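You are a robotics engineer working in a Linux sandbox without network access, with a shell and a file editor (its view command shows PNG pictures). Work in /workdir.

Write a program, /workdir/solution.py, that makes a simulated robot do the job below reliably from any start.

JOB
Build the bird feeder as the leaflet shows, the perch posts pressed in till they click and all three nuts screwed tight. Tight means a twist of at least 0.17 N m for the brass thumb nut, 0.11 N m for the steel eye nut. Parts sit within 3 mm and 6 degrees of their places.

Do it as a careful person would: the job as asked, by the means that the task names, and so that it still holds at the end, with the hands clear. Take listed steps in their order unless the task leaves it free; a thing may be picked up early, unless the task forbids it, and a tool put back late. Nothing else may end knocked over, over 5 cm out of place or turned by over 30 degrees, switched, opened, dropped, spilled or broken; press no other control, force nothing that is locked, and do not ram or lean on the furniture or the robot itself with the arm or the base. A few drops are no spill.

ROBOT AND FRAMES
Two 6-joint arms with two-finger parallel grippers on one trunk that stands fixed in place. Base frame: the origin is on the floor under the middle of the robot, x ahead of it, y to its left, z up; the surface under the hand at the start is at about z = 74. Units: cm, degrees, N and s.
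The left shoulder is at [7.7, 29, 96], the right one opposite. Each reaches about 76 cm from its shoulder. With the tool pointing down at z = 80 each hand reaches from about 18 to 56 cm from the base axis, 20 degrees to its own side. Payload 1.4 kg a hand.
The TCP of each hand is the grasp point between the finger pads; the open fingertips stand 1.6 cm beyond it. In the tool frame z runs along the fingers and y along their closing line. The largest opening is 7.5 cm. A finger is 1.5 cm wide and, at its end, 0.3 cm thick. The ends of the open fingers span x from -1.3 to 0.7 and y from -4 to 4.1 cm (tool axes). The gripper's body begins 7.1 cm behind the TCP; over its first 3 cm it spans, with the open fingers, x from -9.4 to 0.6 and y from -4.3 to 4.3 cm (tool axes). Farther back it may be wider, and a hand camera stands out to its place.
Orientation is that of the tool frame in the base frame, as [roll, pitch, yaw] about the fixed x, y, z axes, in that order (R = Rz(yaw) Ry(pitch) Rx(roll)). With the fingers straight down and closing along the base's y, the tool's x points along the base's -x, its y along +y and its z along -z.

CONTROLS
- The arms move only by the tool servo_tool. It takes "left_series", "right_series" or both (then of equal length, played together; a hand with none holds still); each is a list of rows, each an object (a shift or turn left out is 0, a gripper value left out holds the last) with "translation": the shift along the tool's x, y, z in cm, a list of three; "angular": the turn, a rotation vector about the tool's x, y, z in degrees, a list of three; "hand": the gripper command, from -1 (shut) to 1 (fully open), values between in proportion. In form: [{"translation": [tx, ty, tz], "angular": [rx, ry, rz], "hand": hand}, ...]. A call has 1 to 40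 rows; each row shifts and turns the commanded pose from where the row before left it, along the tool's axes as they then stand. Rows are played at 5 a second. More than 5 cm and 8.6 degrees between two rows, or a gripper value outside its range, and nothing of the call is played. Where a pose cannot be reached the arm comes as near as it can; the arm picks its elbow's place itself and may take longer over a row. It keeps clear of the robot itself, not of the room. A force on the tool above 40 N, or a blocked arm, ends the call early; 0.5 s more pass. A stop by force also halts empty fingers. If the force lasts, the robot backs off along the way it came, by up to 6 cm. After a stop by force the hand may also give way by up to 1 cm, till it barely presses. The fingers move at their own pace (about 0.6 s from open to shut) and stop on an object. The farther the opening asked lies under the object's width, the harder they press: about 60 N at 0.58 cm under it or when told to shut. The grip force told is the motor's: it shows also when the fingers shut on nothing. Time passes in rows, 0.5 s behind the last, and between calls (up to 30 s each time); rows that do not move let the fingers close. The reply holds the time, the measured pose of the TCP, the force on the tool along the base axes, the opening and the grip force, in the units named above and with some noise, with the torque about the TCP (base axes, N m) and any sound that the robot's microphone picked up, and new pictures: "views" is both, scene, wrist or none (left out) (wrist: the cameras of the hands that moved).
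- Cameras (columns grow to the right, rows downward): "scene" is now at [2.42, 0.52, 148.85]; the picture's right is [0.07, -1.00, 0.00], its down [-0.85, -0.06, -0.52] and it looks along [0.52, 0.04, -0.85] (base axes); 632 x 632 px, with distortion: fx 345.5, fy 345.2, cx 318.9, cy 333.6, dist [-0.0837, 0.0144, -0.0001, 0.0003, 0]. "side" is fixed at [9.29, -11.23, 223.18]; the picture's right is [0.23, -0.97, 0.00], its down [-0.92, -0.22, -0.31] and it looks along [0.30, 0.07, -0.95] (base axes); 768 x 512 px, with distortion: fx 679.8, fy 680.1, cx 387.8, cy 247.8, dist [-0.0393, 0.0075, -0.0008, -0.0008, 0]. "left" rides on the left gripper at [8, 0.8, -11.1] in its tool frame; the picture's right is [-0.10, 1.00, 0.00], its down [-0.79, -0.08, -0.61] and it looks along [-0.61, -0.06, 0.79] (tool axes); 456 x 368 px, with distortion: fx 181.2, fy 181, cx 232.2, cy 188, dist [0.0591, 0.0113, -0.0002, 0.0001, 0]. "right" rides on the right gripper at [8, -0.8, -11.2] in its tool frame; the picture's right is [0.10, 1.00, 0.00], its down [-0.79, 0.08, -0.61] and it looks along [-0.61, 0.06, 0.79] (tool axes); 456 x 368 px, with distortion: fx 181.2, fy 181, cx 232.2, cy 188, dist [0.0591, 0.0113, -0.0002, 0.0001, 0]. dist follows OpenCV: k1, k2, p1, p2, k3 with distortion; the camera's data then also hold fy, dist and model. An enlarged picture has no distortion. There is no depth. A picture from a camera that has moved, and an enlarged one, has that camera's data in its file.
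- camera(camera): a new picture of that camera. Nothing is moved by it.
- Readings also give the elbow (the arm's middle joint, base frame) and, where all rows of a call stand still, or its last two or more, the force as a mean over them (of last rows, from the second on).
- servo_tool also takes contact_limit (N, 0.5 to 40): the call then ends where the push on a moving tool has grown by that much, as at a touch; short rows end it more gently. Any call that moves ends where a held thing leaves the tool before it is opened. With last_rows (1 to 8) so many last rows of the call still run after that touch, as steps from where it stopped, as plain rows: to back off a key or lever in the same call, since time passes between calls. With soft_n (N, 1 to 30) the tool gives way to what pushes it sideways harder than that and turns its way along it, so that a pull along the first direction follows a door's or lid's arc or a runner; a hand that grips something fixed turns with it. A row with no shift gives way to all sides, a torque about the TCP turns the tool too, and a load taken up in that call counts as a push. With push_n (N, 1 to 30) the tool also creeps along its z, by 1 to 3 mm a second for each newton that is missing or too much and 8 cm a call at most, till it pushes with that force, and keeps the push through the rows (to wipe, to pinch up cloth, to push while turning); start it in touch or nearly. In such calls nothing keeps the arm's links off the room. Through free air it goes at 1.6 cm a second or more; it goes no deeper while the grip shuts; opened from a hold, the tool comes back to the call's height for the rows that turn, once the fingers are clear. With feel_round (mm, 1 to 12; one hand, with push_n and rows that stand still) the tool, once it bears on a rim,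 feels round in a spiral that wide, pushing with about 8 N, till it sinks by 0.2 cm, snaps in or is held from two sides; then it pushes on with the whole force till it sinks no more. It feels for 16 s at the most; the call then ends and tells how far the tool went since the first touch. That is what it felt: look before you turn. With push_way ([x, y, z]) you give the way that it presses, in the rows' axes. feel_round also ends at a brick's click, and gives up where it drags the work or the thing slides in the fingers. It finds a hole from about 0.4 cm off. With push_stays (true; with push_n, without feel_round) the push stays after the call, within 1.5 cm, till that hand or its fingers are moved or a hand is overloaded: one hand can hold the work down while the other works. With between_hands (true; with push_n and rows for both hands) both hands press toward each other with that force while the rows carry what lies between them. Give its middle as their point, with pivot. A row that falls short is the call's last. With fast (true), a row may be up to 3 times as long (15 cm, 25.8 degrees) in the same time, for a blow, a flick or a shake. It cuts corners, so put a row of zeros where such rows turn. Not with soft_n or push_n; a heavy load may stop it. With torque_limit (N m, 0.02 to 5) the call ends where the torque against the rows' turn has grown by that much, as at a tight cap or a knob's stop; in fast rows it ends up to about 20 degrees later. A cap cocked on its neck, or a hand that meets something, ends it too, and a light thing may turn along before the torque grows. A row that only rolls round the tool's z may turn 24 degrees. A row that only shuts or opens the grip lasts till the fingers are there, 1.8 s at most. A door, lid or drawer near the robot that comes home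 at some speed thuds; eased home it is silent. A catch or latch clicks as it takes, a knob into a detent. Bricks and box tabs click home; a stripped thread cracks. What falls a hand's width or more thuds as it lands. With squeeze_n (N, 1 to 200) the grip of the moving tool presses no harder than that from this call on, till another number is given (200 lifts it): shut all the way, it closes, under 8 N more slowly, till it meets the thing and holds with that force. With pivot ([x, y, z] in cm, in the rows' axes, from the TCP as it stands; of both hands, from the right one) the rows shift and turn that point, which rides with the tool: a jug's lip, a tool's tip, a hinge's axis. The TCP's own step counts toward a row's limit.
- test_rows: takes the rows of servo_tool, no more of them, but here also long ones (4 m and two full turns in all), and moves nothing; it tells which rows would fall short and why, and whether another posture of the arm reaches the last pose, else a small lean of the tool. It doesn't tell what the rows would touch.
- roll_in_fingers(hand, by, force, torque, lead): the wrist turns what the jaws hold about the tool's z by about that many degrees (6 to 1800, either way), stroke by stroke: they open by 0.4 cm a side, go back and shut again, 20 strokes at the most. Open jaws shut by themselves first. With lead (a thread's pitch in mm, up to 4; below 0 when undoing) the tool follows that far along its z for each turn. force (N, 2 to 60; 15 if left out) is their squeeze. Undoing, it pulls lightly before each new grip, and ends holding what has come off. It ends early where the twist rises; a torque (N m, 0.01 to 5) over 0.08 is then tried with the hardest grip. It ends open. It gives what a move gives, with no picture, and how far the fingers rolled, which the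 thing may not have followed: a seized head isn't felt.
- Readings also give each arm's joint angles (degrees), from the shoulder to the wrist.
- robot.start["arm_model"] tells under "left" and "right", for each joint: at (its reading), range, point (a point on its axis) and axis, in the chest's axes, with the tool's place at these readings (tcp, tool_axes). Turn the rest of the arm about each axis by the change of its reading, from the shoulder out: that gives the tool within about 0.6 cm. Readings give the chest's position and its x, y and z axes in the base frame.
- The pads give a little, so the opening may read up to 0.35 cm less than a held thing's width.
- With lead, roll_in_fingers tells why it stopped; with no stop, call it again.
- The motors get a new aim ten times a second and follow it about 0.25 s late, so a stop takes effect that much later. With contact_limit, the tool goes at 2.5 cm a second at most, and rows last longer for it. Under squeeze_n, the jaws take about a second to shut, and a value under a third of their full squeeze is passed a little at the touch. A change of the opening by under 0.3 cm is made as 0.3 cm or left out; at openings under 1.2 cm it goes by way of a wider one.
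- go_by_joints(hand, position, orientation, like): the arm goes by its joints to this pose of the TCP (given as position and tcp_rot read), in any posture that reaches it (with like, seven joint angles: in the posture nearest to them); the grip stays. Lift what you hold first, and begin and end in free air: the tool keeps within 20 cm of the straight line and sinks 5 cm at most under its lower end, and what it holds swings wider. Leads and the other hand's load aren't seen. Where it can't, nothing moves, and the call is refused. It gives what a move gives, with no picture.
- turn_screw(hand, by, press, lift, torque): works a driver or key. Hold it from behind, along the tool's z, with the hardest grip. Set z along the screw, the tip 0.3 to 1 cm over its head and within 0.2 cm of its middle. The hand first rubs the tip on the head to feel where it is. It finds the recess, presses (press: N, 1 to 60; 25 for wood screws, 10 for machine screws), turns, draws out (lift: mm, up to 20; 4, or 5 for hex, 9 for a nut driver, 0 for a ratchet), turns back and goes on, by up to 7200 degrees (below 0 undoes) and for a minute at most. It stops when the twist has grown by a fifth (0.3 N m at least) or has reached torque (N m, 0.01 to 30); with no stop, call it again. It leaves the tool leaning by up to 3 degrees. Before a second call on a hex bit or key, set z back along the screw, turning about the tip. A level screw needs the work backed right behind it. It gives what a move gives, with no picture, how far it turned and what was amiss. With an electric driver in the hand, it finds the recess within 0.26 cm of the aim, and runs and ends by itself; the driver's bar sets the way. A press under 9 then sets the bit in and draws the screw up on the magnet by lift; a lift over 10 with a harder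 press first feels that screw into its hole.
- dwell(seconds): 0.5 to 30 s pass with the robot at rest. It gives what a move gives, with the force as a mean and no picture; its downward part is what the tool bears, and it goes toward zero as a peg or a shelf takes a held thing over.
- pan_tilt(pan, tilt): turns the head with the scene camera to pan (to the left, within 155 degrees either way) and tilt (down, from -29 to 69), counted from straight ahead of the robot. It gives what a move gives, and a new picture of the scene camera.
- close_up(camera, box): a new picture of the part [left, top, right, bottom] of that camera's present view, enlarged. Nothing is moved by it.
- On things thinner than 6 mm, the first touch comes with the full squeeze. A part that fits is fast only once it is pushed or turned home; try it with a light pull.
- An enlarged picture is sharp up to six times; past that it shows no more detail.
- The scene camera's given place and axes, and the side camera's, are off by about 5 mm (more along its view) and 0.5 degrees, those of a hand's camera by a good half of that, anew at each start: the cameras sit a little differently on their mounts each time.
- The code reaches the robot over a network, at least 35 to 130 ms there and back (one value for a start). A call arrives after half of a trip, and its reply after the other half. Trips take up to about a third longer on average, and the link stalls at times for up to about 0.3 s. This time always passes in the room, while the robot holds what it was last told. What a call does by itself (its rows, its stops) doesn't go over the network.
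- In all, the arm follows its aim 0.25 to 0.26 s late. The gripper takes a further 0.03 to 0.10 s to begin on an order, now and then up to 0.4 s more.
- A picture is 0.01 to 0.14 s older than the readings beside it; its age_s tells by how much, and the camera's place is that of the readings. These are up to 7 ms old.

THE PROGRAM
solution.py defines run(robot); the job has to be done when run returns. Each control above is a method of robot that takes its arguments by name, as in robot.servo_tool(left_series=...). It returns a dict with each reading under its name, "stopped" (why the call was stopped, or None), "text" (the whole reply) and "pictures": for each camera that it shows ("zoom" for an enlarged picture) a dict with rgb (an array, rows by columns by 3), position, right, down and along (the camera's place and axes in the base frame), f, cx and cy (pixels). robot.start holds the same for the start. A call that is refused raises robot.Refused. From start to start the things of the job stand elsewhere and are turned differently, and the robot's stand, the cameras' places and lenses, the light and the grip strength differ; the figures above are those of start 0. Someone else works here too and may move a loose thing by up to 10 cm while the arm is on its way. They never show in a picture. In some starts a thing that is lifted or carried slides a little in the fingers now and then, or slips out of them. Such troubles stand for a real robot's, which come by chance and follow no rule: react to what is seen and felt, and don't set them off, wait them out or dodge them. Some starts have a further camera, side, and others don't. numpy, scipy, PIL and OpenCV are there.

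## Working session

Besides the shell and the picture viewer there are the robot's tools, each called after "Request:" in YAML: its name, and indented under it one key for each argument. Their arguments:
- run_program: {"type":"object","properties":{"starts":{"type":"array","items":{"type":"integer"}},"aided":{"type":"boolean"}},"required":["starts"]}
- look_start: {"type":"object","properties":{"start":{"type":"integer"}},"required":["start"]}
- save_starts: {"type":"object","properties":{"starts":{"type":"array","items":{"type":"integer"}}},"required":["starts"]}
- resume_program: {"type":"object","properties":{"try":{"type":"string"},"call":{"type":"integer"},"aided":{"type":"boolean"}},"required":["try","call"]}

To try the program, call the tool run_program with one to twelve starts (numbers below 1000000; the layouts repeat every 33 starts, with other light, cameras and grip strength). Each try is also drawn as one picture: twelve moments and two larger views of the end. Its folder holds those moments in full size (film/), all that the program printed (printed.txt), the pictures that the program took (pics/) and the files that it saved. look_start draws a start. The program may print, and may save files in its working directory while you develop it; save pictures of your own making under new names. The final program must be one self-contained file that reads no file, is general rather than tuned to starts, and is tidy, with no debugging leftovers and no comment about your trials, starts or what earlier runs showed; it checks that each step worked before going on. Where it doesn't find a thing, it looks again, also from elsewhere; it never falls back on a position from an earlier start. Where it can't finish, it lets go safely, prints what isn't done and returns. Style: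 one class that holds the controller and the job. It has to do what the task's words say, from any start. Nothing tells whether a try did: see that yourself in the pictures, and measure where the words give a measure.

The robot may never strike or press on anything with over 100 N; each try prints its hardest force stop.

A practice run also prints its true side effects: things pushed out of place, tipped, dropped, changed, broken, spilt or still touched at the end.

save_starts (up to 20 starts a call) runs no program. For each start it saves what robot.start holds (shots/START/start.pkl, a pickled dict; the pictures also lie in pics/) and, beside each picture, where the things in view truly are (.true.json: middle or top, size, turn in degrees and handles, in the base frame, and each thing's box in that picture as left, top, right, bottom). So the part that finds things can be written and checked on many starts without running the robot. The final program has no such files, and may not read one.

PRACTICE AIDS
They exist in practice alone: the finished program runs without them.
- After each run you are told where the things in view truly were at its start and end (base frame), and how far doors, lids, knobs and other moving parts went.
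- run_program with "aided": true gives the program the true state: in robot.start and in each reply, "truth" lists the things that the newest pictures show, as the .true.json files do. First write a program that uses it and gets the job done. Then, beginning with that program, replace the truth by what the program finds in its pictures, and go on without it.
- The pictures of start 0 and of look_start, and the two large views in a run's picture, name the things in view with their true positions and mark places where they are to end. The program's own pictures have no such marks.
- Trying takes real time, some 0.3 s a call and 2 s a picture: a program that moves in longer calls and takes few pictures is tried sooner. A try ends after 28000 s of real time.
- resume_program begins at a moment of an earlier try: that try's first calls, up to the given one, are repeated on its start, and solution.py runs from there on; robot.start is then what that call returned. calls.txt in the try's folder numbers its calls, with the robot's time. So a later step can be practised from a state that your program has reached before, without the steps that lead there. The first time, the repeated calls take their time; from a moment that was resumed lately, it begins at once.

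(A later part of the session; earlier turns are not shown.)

```bash
cd /workdir; cat src/20_fit.py src/30_class.py
```

```text
# ---------------------------------------------------------------- fitting shapes to pictures
# Poses here are those of a thing in the camera's frame; pictures are free of distortion.

NOTHING = np.zeros((0, 14, 4))


def camera_pose(picture):
    u, _, v = np.linalg.svd(np.c_[picture['right'], picture['down'], picture['along']])
    return frame(u @ v, picture['position'])


def pixels(picture, P):
    ray = P[..., :2] / np.maximum(P[..., 2:], 0.5)
    if 'dist' in picture:
        r2 = np.minimum((ray ** 2).sum(-1, keepdims=True), 4)
        ray = ray * (1 + picture['dist'][0] * r2 + picture['dist'][1] * r2 ** 2)
    return ray * picture['f'] + [picture['cx'], picture['cy']]


def hidden(P, solids):
    """Which points have a solid between them and the origin."""
    if not len(solids) or not len(P):
        return np.zeros(len(P), bool)
    S = solids.astype(np.float32)
    rate = (P.astype(np.float32) @ S[..., :3].reshape(-1, 3).T).reshape(len(P), *S.shape[:2])
    rate[np.abs(rate) < 1e-6] = 1e-6
    t = -S[..., 3] / rate
    enter, leave = np.where(rate < 0, t, -np.inf).max(2), np.where(rate > 0, t, np.inf).min(2)
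    return ((enter < leave) & (enter < 1) & (leave > 0)).any(1)


def visible_edges(picture, shape, T, others):
    """Edge points in sight, their normals in the picture, which are on the outline, and their rows."""
    E = shape['edges']
    sight = unit(E[:, :3] - inv(T)[:3, 3])
    across = unit(np.cross(E[:, 3:6], sight))
    P = E[:, :3] + across * E[:, 12:]
    facing = -np.einsum('nfk,nk->nf', E[:, 6:12].reshape(-1, 2, 3), sight)
    round_body = E[:, 12] != 0
    C = apply(T, P)
    uv = pixels(picture, C)
    size = np.array(picture['rgb'].shape[1::-1])
    i = np.flatnonzero((round_body | (facing.max(1) > 0.08)) & (C[:, 2] > 2) & (uv > 3).all(1) & (uv < size - 4).all(1)
                       & (np.abs((E[:, 3:6] * sight).sum(1)) < 0.97))
    i = i[~hidden(C[i], np.concatenate([moved_solids(T, shape['solids'], -shape['shrink']), others]))]
    outward = across[i] * np.sign(E[i, 12:] + ((E[i, 6:9] + E[i, 9:12]) * across[i]).sum(1, keepdims=True))
    along = unit(pixels(picture, apply(T, P[i] + 0.01 * E[i, 3:6])) - uv[i])
    normals = along[:, ::-1] * [-1, 1]
    normals *= np.where((normals * (pixels(picture, apply(T, P[i] + 0.01 * outward)) - uv[i])).sum(1) < 0, -1, 1)[:, None]
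    return P[i], normals, (round_body | (facing.min(1) < 0))[i], i


def pixel_rates(picture, T, P):
    """How the points' pixels move with the six-vector of the pose."""
    C = apply(T, P)
    A = np.zeros((len(P), 2, 3))
    A[:, 0, 0] = A[:, 1, 1] = picture['f'] / C[:, 2]
    A[:, :, 2] = -picture['f'] * C[:, :2] / C[:, 2:] ** 2
    A = A @ T[:3, :3]
    return np.concatenate([A, np.cross(P[:, None], A)], 2)


def tones(picture):
    """Log brightness, red against blue, and green against both."""
    if 'tones' not in picture:
        g = np.log(cv2.GaussianBlur(picture['rgb'].astype(np.float32), (0, 0), 0.7) + 25)
        picture['tones'] = np.dstack([g.mean(2), 1.5 * (g[..., 0] - g[..., 2]), 2 * g[..., 1] - g[..., 0] - g[..., 2]])
    return picture['tones']


def edge_maps(picture, level):
    """Edge strength (0 to 1) for eight directions, in a picture made `level` times smaller."""
    if level not in picture:
        small = cv2.resize(tones(picture), None, fx=1 / level, fy=1 / level, interpolation=cv2.INTER_AREA)
        gx, gy = cv2.Sobel(small, cv2.CV_32F, 1, 0) / 4, cv2.Sobel(small, cv2.CV_32F, 0, 1) / 4
        a, b = (gx * gx - gy * gy).sum(2), 2 * (gx * gy).sum(2)
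        power = [np.maximum(a * float(np.cos(t)) + b * float(np.sin(t)), 0) for t in np.arange(8) * np.pi / 4]
        picture[level] = np.array([cv2.GaussianBlur(e / (e + 0.02), (0, 0), 0.8) for e in power])
    return picture[level]


def rough_poses(picture, shape, T, cov, others, rng):
    """The few best poses within the covariance, by an annealed random search."""
    P, normals = visible_edges(picture, shape, T, others)[:2]
    if len(P) < 8:
        return [T]
    some = rng.permutation(len(P))[:160]
    P, normals = P[some], normals[some]
    J = pixel_rates(picture, T, P)
    H = np.einsum('nai,naj->ij', J, J) / len(P)
    doubt = np.sqrt(np.trace(H @ cov))
    if doubt < 2:
        return [T]
    uv = pixels(picture, apply(T, P))
    way = np.round(np.arctan2(normals[:, 1], normals[:, 0]) * 8 / np.pi).astype(int) % 8
    prior, best, scatter = np.linalg.inv(cov), np.zeros((1, 6)), 1.5 * cov
    for level in [n for n in (8, 4, 2) if n < max(doubt / 3, 2.1)]:
        maps = edge_maps(picture, level)
        for narrow in (1.0, 0.6):
            tried = np.repeat(best, 900 // len(best), 0)
            tried = np.vstack([best, tried + rng.multivariate_normal(np.zeros(6), scatter, len(tried), check_valid='ignore')])
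            at = ((uv.ravel() + tried @ J.reshape(-1, 6).T).reshape(len(tried), -1, 2) + 0.5) / level
            at = np.clip(at, 0, np.array(maps.shape[:0:-1]) - 1).astype(np.int32)
            score = maps[way, at[..., 1], at[..., 0]].mean(1) - 0.004 * ((tried @ prior) * tried).sum(1)
            best = tried[np.argsort(-score)[:30]]
            scatter = np.linalg.inv(prior + H / (level * narrow) ** 2)
    distinct = []
    for d in best:
        if all((d - e) @ H @ (d - e) > 16 for e in distinct):
            distinct.append(d)
    return [T @ step(d) for d in distinct[:3]] + [T]


def sample(image, uv):
    uv = uv.astype(np.float32)
    return cv2.remap(image, uv[..., 0], uv[..., 1], cv2.INTER_LINEAR, borderMode=cv2.BORDER_REPLICATE)


def edge_peaks(picture, uv, normals, reach):
    """Offsets and strengths (0 to 1) of the edges that cross each normal."""
    across = normals[:, None] * np.arange(-reach - 2, reach + 3)[:, None]
    along = normals[:, ::-1] * [-1, 1]
    strip = sum(sample(tones(picture), (uv + along * k)[:, None] + across) for k in (-1.5, 0, 1.5)) / 3
    g = np.linalg.norm(strip[:, 2:] - strip[:, :-2], axis=2)
    a, b, c = g[:, :-2], g[:, 1:-1], g[:, 2:]
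    peak = (b >= a) & (b > c)
    offsets = np.arange(-reach, reach + 1) + np.where(peak, 0.5 * (a - c) / np.minimum(a - 2 * b + c, -1e-6), 0)
    return offsets, np.where(peak, b * b / (b * b + 0.012), 0)


def refine_pose(picture, shape, T, expected, cov, others, widths=(4, 2, 1)):
    """Draws the edges onto the picture's.  Gives the pose, how well it fits, and what the picture
    alone says about it (information matrix and vector)."""
    prior = np.linalg.inv(cov)
    for width in widths:
        P, normals, outline, _ = visible_edges(picture, shape, T, others)
        if len(P) < 8:
            return dict(pose=T, score=0.0, count=len(P))
        C = apply(T, P)
        J = np.einsum('na,nai->ni', normals, pixel_rates(picture, T, P))
        fuzz = max(1.0, 0.02 * picture['f'] / np.median(C[:, 2]))
        width = max(width, fuzz)
        offsets, strength = edge_peaks(picture, pixels(picture, C), normals, int(3 * width + 1))
        d, off = np.zeros(6), delta(expected, T)
        for _ in range(6):
            w = strength * np.exp(-0.5 * ((offsets - (J @ d)[:, None]) / width) ** 2)
            total = w.sum(1)
            aim = (w * offsets).sum(1) / (total + 1e-9)
            weight = min(1, 40 / len(P)) / (0.6 * width) ** 2 * total / (total + 0.25)
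            H, b = (J.T * weight) @ J, J.T @ (weight * aim)
            d = np.linalg.solve(H + prior, b - prior @ off)
        T = T @ step(d)
    off = delta(expected, T)
    return dict(pose=T, score=w.max(1).mean(), count=len(P), info=H, pull=b - H @ d, odd=off @ prior @ off,
                inside=(pixels(picture, C) - (2 + 4 * fuzz) * normals)[outline | ~outline.any()])


def fit_pose(picture, shape, T, cov, others, rng):
    fits = [refine_pose(picture, shape, start, T, cov, others) for start in rough_poses(picture, shape, T, cov, others, rng)]
    return max(fits, key=lambda f: f['score'] - 0.002 * f.get('odd', 0))


PARK = np.array([-120.0, 0, 125, 50, 90, 0])
AREA = box((16, 92), (-58, 58), (TABLE, TABLE + 8))
THINGS = ['floor', 'leaflet', 'roof', 'end 1', 'rack', 'end 2', 'pane 1', 'pane 2', 'holder', 'rail 1', 'rail 2', 'wedge',
          'cup 1', 'cup 2', 'post 1', 'post 2', 'post 3', 'post 4', 'thumb 1', 'thumb 2', 'pan 1', 'pan 2', 'bar', 'eye']
SQUEEZE = dict(cup=15, pan=30, post=50, thumb=40, eye=40)
MATES = dict(rail='post', end='rod', pane='end', roof='rod', bar='rod', thumb='rod', eye='bar')
FASTENED = ('post',) + NUTS
STANDS = dict(end='rack', pane='rack', post='holder')
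SLOTS = dict(end=[turn(2, a) @ shift(-10.6, 0, 0.6) for a in (0, 180)], pane=[shift(0, y, 0.6) for y in (2.8, -2.8)],
             post=[shift(x, 0, 0.6) for x in (-6.3, -2.1, 2.1, 6.3)])


class Trouble(Exception):
    """A step did not work."""


class FeederBuilder:
    """The controller of the two arms and the job."""

    def __init__(self, robot):
        self.robot = robot
        self.rng = np.random.default_rng(0)
        self.reply = robot.start
        self.lens = dict(robot.start['pictures'])
        self.reading = {h: self.tool_reading(h) for h in SIDE}
        self.command = dict(self.reading)
        self.angles = {h: joint_angles(h, self.reading[h]) for h in SIDE}
        self.width = {h: self.reply[h + '_width'] for h in SIDE}
        self.mount = {h: inv(self.reading[h]) @ camera_pose(self.lens[h]) for h in SIDE}
        self.value, self.parent, self.index, self.cov = {}, {}, {}, np.zeros((0, 0))
        self.things, self.table_tone, self.table = [], {}, None
        self.seat, self.fast, self.home = {}, set(), {}    # fitted parts, fastened ones, stands' own places
        self.pinch, self.adrift, self.clicks, self.setbacks = {}, set(), 0, 0
        self.start_filter()

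    def note(self, *words):
        """A hook for progress reports."""

    # ------------------------------------------------------------ the filter
    # Each entry is a pose relative to its parent (a thing, a hand or the room), except the joints'
    # errors.  A hand's true pose is base * arm(readings + errors) * local, where `local` takes up
    # what the arm's model leaves unexplained near the present posture.

    def start_filter(self):
        self.enter('scene', camera_pose(self.lens['scene']), spread((0.5, 0.5, 0.9), 0.5))
        for h, s in SIDE.items():
            at_shoulder = adjoint(shift(6, 30 * s, 96))
            self.enter(h + ' base', np.eye(4), at_shoulder @ spread(1.5, 0.7) @ at_shoulder.T)
            self.enter(h + ' joints', np.array([0, 0, -1.0, 0, 0, 0, 0, 0, 0.3, 0.6, 0.9, 0]),
                       np.diag([0.7, 0.8, 1.2, 3.5, 2.5, 2.5, 0.01, 0.06, 0.2, 0.4, 0.8, 0.5]) ** 2)
            self.enter(h + ' local', np.eye(4), spread(0.1, 0.15))
            self.enter(h + ' eye', self.mount[h], spread(0.35, 0.3), h)
            now = self.angles[h]
            self.angles[h] = joint_angles(h, shift(35, 20 * s, 88) @ turn(1, 180))
            tool = self.pose(h)
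            self.update(self.rates(h, None)[:3], delta(tool, links(h, self.angles[h])[-1])[:3], 0.7 ** 2 * np.eye(3))
            self.angles[h] = now

    def enter(self, name, value, cov, parent=None):
        """Sets an entry anew, with no tie to the others."""
        if name not in self.index:
            self.index[name] = slice(len(self.cov), len(self.cov) + len(cov))
            self.cov = np.pad(self.cov, (0, len(cov)))
        i = self.index[name]
        self.cov[i, :] = self.cov[:, i] = 0
        self.cov[i, i] = cov
        self.value[name], self.parent[name] = value, parent

    def attach(self, name, parent):
        """From now on a thing moves with this parent."""
        change = np.eye(len(self.cov))
        change[self.index[name]] = self.rates(name, parent)
        self.cov = change @ self.cov @ change.T
        self.value[name], self.parent[name] = inv(self.pose(parent)) @ self.pose(name), parent

    def loosen(self, name, cov):
        self.cov[self.index[name], self.index[name]] += cov

    def joint_errors(self, hand, q):
        errors = self.value[hand + ' joints']
        return errors[:6] + errors[6:] * joint_loads(hand, links(hand, q))

    def pose(self, name):
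        """The true pose of a thing, camera or hand in the room."""
        if name is None:
            return np.eye(4)
        if name in SIDE:
            return self.true_tool(name, self.angles[name])
        return self.pose(self.parent[name]) @ self.value[name]

    def true_tool(self, hand, q):
        return self.value[hand + ' base'] @ links(hand, q + self.joint_errors(hand, q))[-1] @ self.value[hand + ' local']

    def angles_for(self, hand, T):
        """The joint readings at which the tool truly is at T (one pose, or many with the present sag)."""
        q = joint_angles(hand, inv(self.value[hand + ' base']) @ T @ inv(self.value[hand + ' local']))
        rough = q - self.joint_errors(hand, self.angles[hand])
        return q - self.joint_errors(hand, rough) if q.ndim == 1 else rough

    def twists(self, name):
        A = np.zeros((6, len(self.cov)))
        while name is not None and name not in SIDE:
            A[:, self.index[name]] = adjoint(self.pose(name))
            name = self.parent[name]
        if name is not None:
            q, base = self.angles[name], adjoint(self.value[name + ' base'])
            J = base @ joint_twists(name, links(name, q + self.joint_errors(name, q)))
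            A[:, self.index[name + ' base']] = base
            A[:, self.index[name + ' joints']] = np.c_[J, J * joint_loads(name, links(name, q))]
            A[:, self.index[name + ' local']] = adjoint(self.pose(name))
        return A

    def rates(self, name, seen_from):
        """How a thing's pose relative to another changes with the filter's entries."""
        return adjoint(inv(self.pose(name))) @ (self.twists(name) - self.twists(seen_from))

    def doubt(self, name, seen_from):
        A = self.rates(name, seen_from)
        return A @ self.cov @ A.T

    def update(self, A, miss, noise, rounds=1, relinearise=None):
        before, change = dict(self.value), np.zeros(len(self.cov))
        for k in range(rounds):
            if k:
                A, miss = relinearise()
            gain = np.linalg.solve(A @ self.cov @ A.T + noise, A @ self.cov).T
            change = gain @ (miss + A @ change)
            for name, i in self.index.items():
                self.value[name] = before[name] + change[i] if before[name].ndim == 1 else before[name] @ step(change[i])
        keep = np.eye(len(self.cov)) - gain @ A
        self.cov = keep @ self.cov @ keep.T + gain @ noise @ gain.T

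    def measure(self, name, seen_from, T, noise):
        """Tells the filter that a thing's pose relative to another is T."""
        def linearise():
            return self.rates(name, seen_from), delta(inv(self.pose(seen_from)) @ self.pose(name), T)
        A, miss = linearise()
        self.update(A, miss, noise, 3 if np.linalg.norm(miss[3:]) > DEG else 1, linearise)

    def tool_reading(self, hand):
        R = Rotation.from_euler('xyz', self.reply[hand + '_tcp_rot'], degrees=True).as_matrix()
        return frame(R, self.reply[hand + '_position'])

    def arm_is_at(self, hand, reading):
        """Takes in a new reading; the farther the arm went, the less its local error still holds."""
        q = joint_angles(hand, reading)
        if np.isnan(q).any():
            q = np.delete(self.reply[hand + '_joint angles'], 2)
        went = np.linalg.norm(q - self.angles[hand])
        self.reading[hand], self.angles[hand] = reading, q
        if went > 0.3:
            name, keep = hand + ' local', np.exp(-0.01 - went / 120 - (went / 60) ** 2)
            i = self.index[name]
            self.cov[i, :] *= keep
            self.cov[:, i] *= keep
            self.loosen(name, (1 - keep ** 2) * spread(0.1, 0.15))
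            self.value[name] = step(keep * delta(np.eye(4), self.value[name]))

    # ------------------------------------------------------------ looking

    def eye(self, camera):
        return camera if camera == 'scene' else camera + ' eye'

    def shape(self, name):
        return fingers_shape(self.width[name]) if name in SIDE else SHAPES[kind(name)]

    def zoom(self, camera, points, margin=1.0):
        """An enlarged picture of some points of the room, or None if they are out of view."""
        lens = self.lens[camera]
        size = np.array(lens['rgb'].shape[1::-1])
        P = apply(inv(self.pose(self.eye(camera))), points)
        P = P[P[:, 2] > 2]
        if not len(P):
            return None
        uv = pixels(lens, P)
        pad = margin * lens['f'] / P[:, 2].min()
        low, high = np.clip(uv.min(0) - pad, 0, size), np.clip(uv.max(0) + pad, 0, size)
        if (high - low).min() < 4:
            return None
        half = np.maximum((high - low) / 2, size / 12)
        middle = np.clip((low + high) / 2, half, size - half)
        corners = [int(round(v)) for v in np.r_[middle - half, middle + half]]
        picture = self.ask('close_up', camera=camera, box=corners)['pictures']['zoom']
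        picture['camera'] = camera
        if camera in SIDE:
            self.arm_is_at(camera, camera_pose(picture) @ inv(self.mount[camera]))
        return picture

    def screens(self, picture, name):
        """The solids, in the camera's frame, that may hide a thing in a picture."""
        camera = picture['camera']
        view = inv(self.pose(self.eye(camera)))
        size = np.array(picture['rgb'].shape[1::-1])
        solids = [NOTHING]
        for other in self.things:
            if other != name:
                T, shape = view @ self.pose(other), self.shape(other)
                uv = pixels(picture, apply(T, shape['corners']))
                if (uv.max(0) > 0).all() and (uv.min(0) < size).all():
                    solids.append(moved_solids(T, shape['solids'], 0.12 if other in self.seat else 0.0))
        for h in SIDE:
            if h != name:
                solids.append(moved_solids(view @ self.pose(h), gripper_solids(self.width[h]), 0.1 if h == camera else 0.5))
            if h != camera:
                solids.append(moved_solids(view, self.arm_solids(h)))
        return np.concatenate(solids + [moved_solids(view, PLATE_SOLID)])

    def arm_solids(self, hand):
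        F = self.true_links(hand)
        return np.concatenate([moved_solids(F[k], S) for k, S in ARM_SOLIDS.items()])

    def true_links(self, hand):
        q = self.angles[hand]
        return [self.value[hand + ' base'] @ F for F in links(hand, q + self.joint_errors(hand, q))[:-1]] + [self.pose(hand)]

    def fit(self, picture, name, T=None, extra=0.0):
        """Fits a thing near where it is expected, or near the pose T; `extra` widens the search."""
        eye, shape = self.eye(picture['camera']), self.shape(name)
        if T is None:
            T, cov = self.pose(name), self.doubt(name, eye)
        else:
            A = adjoint(inv(T)) @ self.twists(eye)
            cov = A @ self.cov @ A.T
        T = inv(self.pose(eye)) @ T
        found = fit_pose(picture, shape, T, 2 * cov + spread(0.03, 0.1) + extra, self.screens(picture, name), self.rng)
        found['moved'] = np.linalg.norm(apply(found['pose'], shape['middle']) - apply(T, shape['middle']))
        found['colour'] = found['part'] = 0.0
        if found['score']:
            found['part'] = found['count'] / len(visible_edges(endless(picture), shape, found['pose'], NOTHING)[0])
            inside = sample(tones(picture), found['inside'][None])[0] - self.table_tone[picture['camera']]
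            found['colour'] = likeness(inside, shape['colour']).mean() if shape['colour'] else 1.0
        return found

    def accept(self, picture, name, found):
        info, pull = found['info'].copy(), found['pull'].copy()
        if kind(name) in ROUND:
            info[5, :] = info[:, 5] = pull[5] = 0
        noise = np.linalg.inv(info + np.linalg.inv(spread(20, 90)))
        self.measure(name, self.eye(picture['camera']), found['pose'] @ step(noise @ pull), noise + spread(0.01, 0.03))

    # ------------------------------------------------------------ moving

    def ask(self, tool, **arguments):
        try:
            reply = getattr(self.robot, tool)(**arguments)
        except self.robot.Refused as refusal:
            raise Trouble(f'the robot refused a call: {refusal}') from refusal
        self.clicks += any(said.startswith('heard') and 'snap' in said for said in reply['text'].splitlines())
        return reply

    def call(self, tool, **arguments):
        self.reply = self.ask(tool, **arguments)
        for h in SIDE:
            if h + '_position' in self.reply:
                self.arm_is_at(h, self.tool_reading(h))
                self.width[h] = self.reply[h + '_width']
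        return self.reply

    def play(self, ways, opening=None, **options):
        """Plays commanded poses, a list for each hand; gives why it stopped, or None."""
        count = max(len(way) for way in ways.values())
        for first in range(0, count, 40):
            series, lines = {}, {}
            for h, way in ways.items():
                lines[h] = [self.command[h]] + (list(way) + [way[-1]] * count)[first:min(first + 40, count)]
                series[h + '_series'] = rows(lines[h][0], lines[h][1:])
                if opening is not None:
                    series[h + '_series'][0]['hand'] = float(np.clip(opening / 3.75 - 1, -1, 1))
            reply = self.call('servo_tool', **series, **options)
            trouble = reply['stopped'] or ('out of reach' in reply['text'] and 'out of reach')
            for h, line in lines.items():
                if not trouble:
                    self.command[h] = line[-1]
                elif 'lies on the row' in reply['text']:
                    self.command[h] = nearest_on(line, self.reading[h])
                else:
                    self.command[h] = self.reading[h]
            if trouble:
                self.adrift.update(ways)
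                return trouble
            if any(self.has_slipped(h) for h in ways):
                raise Trouble('a part slipped out of the fingers')
        return None

    def held(self, hand):
        return next((n for n in self.things if self.parent[n] == hand), None)

    def has_slipped(self, hand):
        return self.held(hand) is not None and self.width[hand] < min(0.4 * self.pinch[hand], 0.5)

    def joint_way(self, hand, waypoints, length=4.7, angle=8.2):
        """Commanded poses through some sets of joint readings, as few as the rows' limits allow."""
        last, q = self.command[hand], joint_angles(hand, self.command[hand])
        q = self.angles[hand] if np.isnan(q).any() else q
        dense = []
        for goal in waypoints:
            dense += list(np.linspace(q, goal, 2 + int(3 * np.abs(goal - q).max()))[1:])
            q = goal
        poses, way = links(hand, np.array(dense))[-1], []
        for T, following in zip(poses[:-1], poses[1:]):
            turned = np.arccos(np.clip((np.sum(last[:3, :3] * following[:3, :3]) - 1) / 2, -1, 1)) / DEG
            if np.linalg.norm(following[:3, 3] - last[:3, 3]) > length or turned > angle:
                way.append(T)
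                last = T
        return way + [poses[-1]]

    def commanded(self, hand, T):
        q = self.angles_for(hand, T)
        if np.isnan(q).any():
            raise Trouble(f'the {hand} arm is too short for a pose')
        return links(hand, q)[-1]

    def glide(self, hand, T, length=3.0, angle=6.0, **options):
        """Takes the tool straight to the true pose T."""
        return self.play({hand: straight(self.command[hand], self.commanded(hand, T), length, angle)}, **options)
```

```bash
cd /workdir; cat src/37_watch.py src/40_plan.py src/45_choose.py
```

```text
    # ------------------------------------------------------------ keeping track of things

    def refit(self, picture, name, keen=False):
        """Brings a thing's pose up to date from a picture.  A loose thing that fits badly is also sought
        round about, and with `keen` any thing is.  True if it was seen, False if it is not there, None if
        the picture cannot tell."""
        found, slack, widened = self.fit(picture, name), self.slack(name), 0
        for scale, count, score in ((1, 25, 0.55), (12, 60, 0.65)) if keen or self.parent.get(name, name) is None else ():
            if found['count'] >= 8 and (found['score'] < 0.72 or (keen and scale == 1)):
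                wider = self.fit(picture, name, extra=scale * slack)
                if wider['score'] > max(found['score'] + 0.06, score) and wider['count'] >= count:
                    found, widened = wider, scale
        self.note('fit', name, picture, found)
        if found['count'] < 20 or found['part'] < 0.08:
            return None
        if found['score'] < 0.38:
            return False if found['part'] > 0.4 else None
        if found['score'] < 0.4 + 0.01 * min(found['odd'], 35) + 0.15 * (kind(name) in ('pane', 'rod')):
            return None
        if name not in SIDE and (widened or found['odd'] > 20):
            self.loosen(name, max(widened, 0.1) * slack)
        if picture['camera'] in SIDE and found['odd'] > 20 and self.parent.get(name) not in SIDE:
            self.loosen(picture['camera'] + ' local', spread(0.1, 0.15))
        self.accept(picture, name, found)
        return True

    def slack(self, name):
        """How far a thing may slide unnoticed: on the table, in the fingers, or in its seat."""
        if name in SIDE or kind(name) == 'rod':
            return np.zeros((6, 6))
        if self.parent[name] in SIDE:
            A = adjoint(inv(self.value[name]) @ shift(0, 0, 0.5))
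            return A @ spread((0.4, 0.03, 0.4), (1, 8, 1)) @ A.T
        if self.parent[name]:
            return spread(0.15, 1.5)
        return level_spread(self.pose(name), self.shape(name)['middle'], 0.6, 40 / self.shape(name)['size'].max(), 0.01, 0.05)

    def inspect(self, camera, name, also=(), margin=1.2):
        """Takes a close look at a thing, and at some others beside it."""
        picture = self.zoom(camera, apply(self.pose(name), self.shape(name)['corners']), margin)
        if picture is None:
            return None
        for other in also:
            self.refit(picture, other)
        return self.refit(picture, name, True)

    def follow(self, name):
        """Keeps track of the floor or the rack from the head, however far it has been shifted."""
        T, shape = self.pose(name), self.shape(name)
        self.loosen(name, level_spread(T, shape['middle'], 0.03, 0.1, 0, 0))
        if self.inspect('scene', name, margin=2.5) is not False:
            return
        picture, fits = self.zoom('scene', apply(T, shape['corners']), 11), []
        for way in box(*[np.arange(-10.5, 11, 3.5)] * 2, (0,)):
            self.value[name] = shift(*way) @ T
            fits.append(self.fit(picture, name, extra=level_spread(T, shape['middle'], 1.8, 8)))
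        self.value[name] = T
        found = max(fits, key=lambda f: f['score'] * (f['part'] > 0.2))
        if found['score'] < 0.55:
            raise Trouble(f'the {name} is not to be seen')
        self.loosen(name, level_spread(T, shape['middle'], 10, 20, 0.01, 0.05))
        self.accept(picture, name, found)
        raise Trouble(f'the {name} has been moved')

    def look_around(self, hand):
        """Fits the larger things that a hand's camera sees, which also tells where the hand is."""
        ahead = apply(self.pose(hand + ' eye'), box((-9, 9), (-8, 3), (10,)))
        picture = self.zoom(hand, ahead, 0)
        view = inv(self.pose(hand + ' eye'))
        if hand not in self.table_tone:
            self.learn_table(picture)
        large = [n for n in self.things if self.shape(n)['size'].max() > 11 and kind(n) not in ('leaflet', 'pane') and self.parent[n] not in SIDE]
        size = np.array(picture['rgb'].shape[1::-1])
        spans = {n: np.ptp(np.clip(pixels(picture, apply(view @ self.pose(n), self.shape(n)['corners'])), 0, size), axis=0) for n in large}
        for name in sorted((n for n in large if spans[n].min() > 25), key=lambda n: -spans[n].sum())[:4]:
            self.refit(picture, name)

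    def learn_fingers(self, hand):
        """Finds how the hand's camera sits, from the open fingers in its picture."""
        picture = self.zoom(hand, apply(self.pose(hand), box((-3, 1), (-5.5, 5.5), (-3, 1.6))), 0.5)
        return self.refit(picture, hand)

    # ------------------------------------------------------------ keeping clear

    def obstacles(self, skip=(), arm=None):
        """Convex solids in the room, each with the low and high corner of a box round it."""
        found = [(corners.min(0), corners.max(0), hull(corners)) for corners in ROBOT_BOXES]
        for name in self.things:
            if name not in skip:
                found += self.solids_at(name, self.pose(name))
        for k, corners in ARM_BOXES if arm else []:
            F = self.true_links(arm)[k]
            found.append((apply(F, corners).min(0) - 1, apply(F, corners).max(0) + 1, moved_solids(F, hull(corners), 1)))
        return found

    def solids_at(self, name, T):
        corners = apply(T, self.shape(name)['bounds'])
        return list(zip(corners.min(1), corners.max(1), moved_solids(T, self.shape(name)['solids'])))

    def clearances(self, hand, T, width, obstacles, load=None):
        """The least gaps, up to 3 cm, at many tool poses: of the fingers with their load (points in the
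        tool frame), and of the rest of the arm."""
        base = self.value[hand + ' base']
        F = [base @ f for f in links(hand, np.nan_to_num(joint_angles(hand, inv(base) @ T)))]
        half = np.reshape(width, (-1, 1)) / 2
        fingers = carried(T, FINGER_BALLS, half * np.sign(FINGER_BALLS[:, 1]))
        near = gaps(fingers, FINGER_BALLS[:, 3], obstacles)
        if load is not None:
            near = np.minimum(near, gaps(carried(T, load), np.zeros(len(load)), obstacles))
        body = [carried(T, CARRIAGE_BALLS, np.maximum(half - 1.6, 0) * CARRIAGE_BALLS[:, 1] / 3.2), carried(T, MOTOR_BALLS[hand])]
        P = np.concatenate(body + [carried(F[k], B) for k, B in ARM_BALLS.items()], 1)
        radii = np.concatenate([CARRIAGE_BALLS, MOTOR_BALLS[hand], *ARM_BALLS.values()])[:, 3]
        count = len(CARRIAGE_BALLS) + len(MOTOR_BALLS[hand])
        own = (P[:, :count] - F[1][:, None, :3, 3]) @ F[1][:, :3, :3]
        own[..., 2] -= np.clip(own[..., 2], 0, 26.4)
        to_upper_arm = (np.linalg.norm(own, axis=2) - radii[:count]).min(1) - 5.4
        return near, np.minimum(gaps(P, radii, obstacles), to_upper_arm)

    def tools_at(self, hand, Q):
        """True tool poses for many sets of readings, with the present sag."""
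        return self.value[hand + ' base'] @ links(hand, Q + self.joint_errors(hand, self.angles[hand]))[-1]

    def route(self, hand, start, goal, width, obstacles, load=None, margin=1.5):
        """Joint readings to pass on a free way between two postures, or None."""
        def gap(Q):
            return np.minimum(*self.clearances(hand, self.tools_at(hand, Q), width, obstacles, load))

        ends = np.array([start, goal])
        tight, places = gap(ends), self.tools_at(hand, ends)[:, :3, 3]

        def free_part(a, b):
            """How far along the way from a to b it is free."""
            Q = np.linspace(a, b, 2 + int(np.abs((b - a) * SWEEP).sum() / 1.5))
            away = np.linalg.norm(self.tools_at(hand, Q)[:, None, :3, 3] - places, axis=2)
            needed = np.minimum(margin, (tight - 0.15 + 0.15 * away).min(1))
            cramped = (joint_room(Q) < min(2, joint_room(ends).min() - 0.1)) | (wrist_reach(Q) < min(12, wrist_reach(ends).min() - 0.1))
            blocked = np.flatnonzero(cramped | (gap(Q) < needed))
            return 1.0 if not len(blocked) else max(0, blocked[0] - 2) / (len(Q) - 1)

        if free_part(start, goal) == 1:
            return [goal]
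        trees = [[(start, None)], [(goal, None)]]
        for k in range(300):
            aim = start + (goal - start) * self.rng.random() + self.rng.normal(0, 8 + k / 4, 6) * [1, 1, 1, 1, 0.7, 1]
            aim += [0, -12, -4, 8, 0, 0]
            tips = []
            for tree in trees[::1 if k % 2 else -1]:
                near = min(tree, key=lambda node: np.abs((node[0] - aim) * SWEEP).sum())
                part = free_part(near[0], aim)
                if part == 0:
                    break
                aim = near[0] + part * (aim - near[0])
                tree.append((aim, near))
                tips.append(tree[-1])
            if len(tips) == 2 and part == 1:
                first, second = (list(branch(tip)) for tip in tips[::1 if k % 2 else -1])
                return shortened(first[::-1] + second[1:], lambda a, b: free_part(a, b) == 1, self.rng)[1:]
        return None

    # ------------------------------------------------------------ choosing hand, grip and place

    def reach_cost(self, hand, T, lifts):
        """How awkward many tool poses are, with the same ones raised; infinite out of reach."""
        room = np.min([joint_room(self.angles_for(hand, shift(0, 0, z) @ T)) for z in lifts], 0)
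        return np.where(room > 3, np.maximum(14 - room, 0) ** 2 / 60 + 1.6 * (1 + T[..., 2, 2]), np.inf)

    def crowding_cost(self, hand, T, widths, obstacles, lifts):
        """How tight it is at many tool poses and above them; infinite where the arm has no room."""
        cost = np.zeros(len(T))
        for z in lifts:
            i = np.flatnonzero(cost < np.inf)
            if len(i):
                fingers, body = self.clearances(hand, shift(0, 0, z) @ T[i], widths[i], obstacles)
                tight = np.maximum(1.6 - body, 0) ** 2 + 4 * np.maximum(0.13 - fingers, 0)
                cost[i] = np.where((fingers > 0.04) & (body > 0.35), np.maximum(cost[i], tight), np.inf)
        return cost

    def stances(self, hand, T, widths, obstacles, lifts, extra=0.0):
        """Tool poses to choose from, a row for each grasp.  Their crowding is worked out only when needed."""
        return dict(hand=hand, poses=T, widths=np.broadcast_to(widths, T.shape[:2]), obstacles=obstacles, lifts=lifts,
                    cost=self.reach_cost(hand, T, (0, lifts[-1])) + extra, checked=np.zeros(T.shape[:2], bool))

    def cheapest(self, costs, stages, limit=np.inf):
        """The least cost, under a limit, of a grasp with one of its stances at each stage; gives it with
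        the grasp's row and the stances' columns, or None."""
        while len(costs):
            total = costs + sum(stage['cost'].min(1) for stage in stages)
            best = np.argsort(total)[:min(60, np.count_nonzero(total < limit))]
            if not len(best):
                break
            columns = [stage['cost'][best].argmin(1) for stage in stages]
            for stage, column in zip(stages, columns):
                fresh = ~stage['checked'][best, column]
                if fresh[0]:
                    i = best[fresh], column[fresh]
                    stage['cost'][i] += self.crowding_cost(stage['hand'], stage['poses'][i], stage['widths'][i],
                                                           stage['obstacles'], stage['lifts'])
                    stage['checked'][i] = True
                    break
            else:
                return total[best[0]], best[0], [column[0] for column in columns]
        return None

    def free_places(self, name):
        """The places on the floor that a part of this kind may still go to."""
        taken = [self.seat[n] for n in self.seat if kind(n) == kind(name)]
        return [T for T in PLACES[kind(name)].poses if all(apart(T, other)[0] > 1 for other in taken)]

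    def fitting_goal(self, name):
        """The poses in which a part may be put into the feeder."""
        _, keep_above, rises, _ = PLACES[kind(name)]
        tips = [shift(0, 0, 0.17) @ turn(0, a) for a in (5, -5)] if name == 'wedge' else [np.eye(4)]
        turns = alike('thumb' if kind(name) in NUTS else name)
        poses = np.concatenate([self.pose('floor') @ T @ tip @ turns for T in self.free_places(name) for tip in tips])
        return dict(fits=True, poses=poses, plane=(UP, keep_above), extra=0.0,
                    lifts=(0, 1.5, max(4, rises[0] / 2), max(4, rises[0] + 1.5)))

    def leaving(self, name, hand, G, widths, goal):
        """The stances in which a hand may let go of a part at a goal."""
        T = goal['poses'][None] @ G[:, None]
        extra = goal['extra'] + (6 if goal['fits'] else 1) * np.maximum(T[..., 2, :3] @ SIGHT + 0.68, 0)
        if goal['fits'] and kind(name) in NUTS:    # the first stroke has to be made with the same grip
            stroke = 15 * run_lengths((joint_room(self.angles_for(hand, T)) > 4).reshape(len(G), -1, 24)).reshape(extra.shape)
            lean = np.arccos(np.clip(-T[..., 2, 2], -1, 1)) / DEG
            extra += np.where((stroke > 120) & (lean < 27), 0.01 * np.maximum(210 - stroke, 0) + 0.04 * lean, np.inf)
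        return self.stances(hand, T, np.maximum(widths + 0.45, 1.25)[:, None], self.obstacles([name]), goal['lifts'], extra)

    def best_move(self, name, source, goal, slant=False, limit=np.inf):
        """The best way to take a part from a pose to a goal, or None.  The goal keeps what holds for all
        sources of one attitude."""
        attitude = tuple(np.round(source[2, :3], 1))
        if attitude not in goal:
            G, widths, costs = grasps(name, [ground_under(source), goal['plane']])
            costs = costs + 0.5 * self.setbacks * self.rng.random(len(G))
            goal[attitude] = G, widths, costs, [self.leaving(name, hand, G, widths, goal) for hand in SIDE if len(G)]
        G, widths, costs, ends = goal[attitude]
        best = None
        for end in ends:
            usable = np.flatnonzero(costs + end['cost'].min(1) < limit)
            if not len(usable):
                continue
            T, openings, extra = self.approaches(name, source, G[usable], widths[usable], slant)
            start = self.stances(end['hand'], T, openings, end['obstacles'] + self.solids_at(name, source), (0, 1.5, 4), extra)
            some = dict(end, **{key: end[key][usable] for key in ('poses', 'widths', 'cost', 'checked')})
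            found = self.cheapest(costs[usable], [start, some], limit)
            end['cost'][usable], end['checked'][usable] = some['cost'], some['checked']
            if found:
                limit, g, (s, t) = found
                best = dict(name=name, hand=end['hand'], cost=limit, grasp=G[usable[g]], width=widths[usable[g]], goal=goal,
                            reach=inv(source) @ T[g, s], opening=openings[g, s], target=goal['poses'][t])
        return best

    def best_hold(self, name, choices, obstacles, slant=False, way=None):
        """The best of some grasps (poses, widths, costs) to take hold of a thing where it is, and perhaps
        to drag it some way; or None."""
        G, widths, costs = choices
        source, best = self.pose(name), None
        T, openings, extra = self.approaches(name, source, G, widths, slant)
        costs, each = (costs[:, None] + extra).ravel() + 0.5 * self.setbacks * self.rng.random(extra.size), T.shape[1]
        T, openings = T.reshape(-1, 1, 4, 4), openings.reshape(-1, 1)
        for hand in SIDE if len(G) else ():
            stages = [self.stances(hand, T, openings, obstacles, (0, 1.5, 4))]
            if way is not None:
                stages.append(self.stances(hand, shift(*way) @ T, openings, self.obstacles(self.group(name)), (0, 4)))
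            found = self.cheapest(costs, stages, best['cost'] if best else np.inf)
            if found:
                cost, k, _ = found
                best = dict(name=name, hand=hand, cost=cost, grasp=G[k // each], width=widths[k // each],
                            reach=inv(source) @ T[k, 0], opening=openings[k, 0])
        return best

    def group(self, name):
        """A thing with all that it stands in and all that stands in that."""
        root = self.parent[name] or name
        return [n for n in self.things if root in (n, self.parent[n])]

    def approaches(self, name, source, G, widths, slant):
        """Tool poses that lead to some grasps of a thing, square to them or, with `slant`, also askew."""
        skews, tips = [0], [0]
        if slant and (self.parent[name] or name in STANDS.values() or name == 'floor'):
            tips = [0, 3, -3, 6, -6]
        elif slant:
            skews, tips = [0] if kind(name) in ('cup', 'thumb') else [0, 15, -15, 30, -30, 45, -45], [0, 8, -8, 15, -15, 24, -24]
        top = apply(source, self.shape(name)['corners'])[:, 2].max()
        return slanted(source @ G, widths, top - 0.5 * (kind(name) in ('post', 'eye')) - 0.2, skews, tips)

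    def footprint(self, name, T):
        return cv2.convexHull(apply(T, self.shape(name)['corners'])[:, :2].astype(np.float32))

    def room_map(self, skip, lanes=(), blind=True):
        """For each square centimetre (x, y + 100), how far it lies from things, lanes, the head's
        blind spots and the table's rim."""
        free = np.zeros((120, 200), np.uint8)
        cv2.fillConvexPoly(free, np.round(self.table[..., ::-1] + [100, 0]).astype(np.int32), 1)
        free = cv2.dilate(free, np.ones((3, 3), np.uint8))
        points, unseen = self.table_points()
        x, y = points[unseen & blind, :2].astype(int).T
        free[x, y + 100] = 0
        for outline in [self.footprint(n, self.pose(n)) for n in self.things if n not in skip] + list(lanes):
            cv2.fillConvexPoly(free, np.round(outline[..., ::-1] + [100, 0]).astype(np.int32), 0)
        return cv2.distanceTransform(free, cv2.DIST_L2, 5) - 0.5

    def room_at(self, room, name, T):
        x, y = np.round(apply(T, self.shape(name)['edges'][::3, :3])[:, :2] + [0, 100]).astype(int).T
        return room[np.clip(x, 0, 119), np.clip(y, 0, 199)].min()

    def free_spots(self, room, name, count):
        """Well spread places on the table with room round them, those within easy reach first."""
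        grid = np.array(list(itertools.product(range(25, 70), range(-48, 49))))
        spare = room[grid[:, 0], grid[:, 1] + 100] - min(self.shape(name)['size'][:2]) / 2
        far = np.hypot(grid[:, 0] - 6, np.abs(grid[:, 1]) - 30)
        spots = []
        for k in np.argsort(0.05 * np.linalg.norm(grid - [30, 0], axis=1) + 0.3 * np.maximum(far - 46, 0) - np.minimum(spare, 4)):
            if spare[k] > 1 and len(spots) < count and all(np.linalg.norm(grid[k] - p) > 7 for p in spots):
                spots.append(grid[k])
        return spots

    def table_goal(self, name, rest, onward, lanes=()):
        """Free poses on the table for a part; with `onward`, each with the cost of taking it on into the feeder."""
        room, fitting, poses, extra = self.room_map([name], lanes), onward and self.fitting_goal(name), [], []
        standing = tilt(rest) < 5
        for (x, y), yaw in itertools.product(self.free_spots(room, name, 14), range(0, self.shape(name)['headings'] if standing else 360, 20)):
            T = shift(x, y, TABLE) @ turn(2, yaw) @ rest
            spare = self.room_at(room, name, T)
            if spare > 1:
                move = onward and self.best_move(name, T, fitting, limit=min(extra, default=5) + 3)
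                poses += list(T @ alike(name)) if standing else [T]
                far = np.hypot(x - 6, abs(y) - 30)
                cost = move['cost'] if move else 9 + 0.3 * max(far - 42, 0) + 0.3 * max(3 - spare, 0)
                extra += [cost] * (len(poses) - len(extra))
        return self.resting_goal(poses or [shift(999, 0, TABLE) @ rest], extra or [0])

    def resting_goal(self, poses, extra):
        return dict(fits=False, poses=np.array(poses), extra=np.array(extra), lifts=(0, 1.5, 4), plane=ground_under(poses[0]))

    def move_to(self, name, goal, limit=np.inf):
        """The best way to take a part from where it is to a goal, askew only if that helps much."""
        move = self.best_move(name, self.pose(name), goal, False, limit)
        if not move or (goal['fits'] and move['cost'] > 4):
            move = self.best_move(name, self.pose(name), goal, True, move['cost'] if move else limit) or move
        return move

    def plan(self, name):
        """The best next move for a part: into the feeder, or to a place from where that can be done."""
        move = self.move_to(name, self.fitting_goal(name), 9)
        if (not move or move['cost'] > 5) and kind(name) != 'pane' and self.can_take(name):
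            for rest in rests(name)[1::-1] if name == 'eye' else rests(name)[:1]:
                move = self.move_to(name, self.table_goal(name, rest, True), move['cost'] - 1.5 if move else np.inf) or move
        return move

    def can_take(self, name, skip=(), more=()):
        """The best hold on a part where it lies, with some things left out and some obstacles added."""
        choices = grasps(name, [ground_under(self.pose(name))])
        return self.best_hold(name, choices, self.obstacles(skip) + list(more), True)
```

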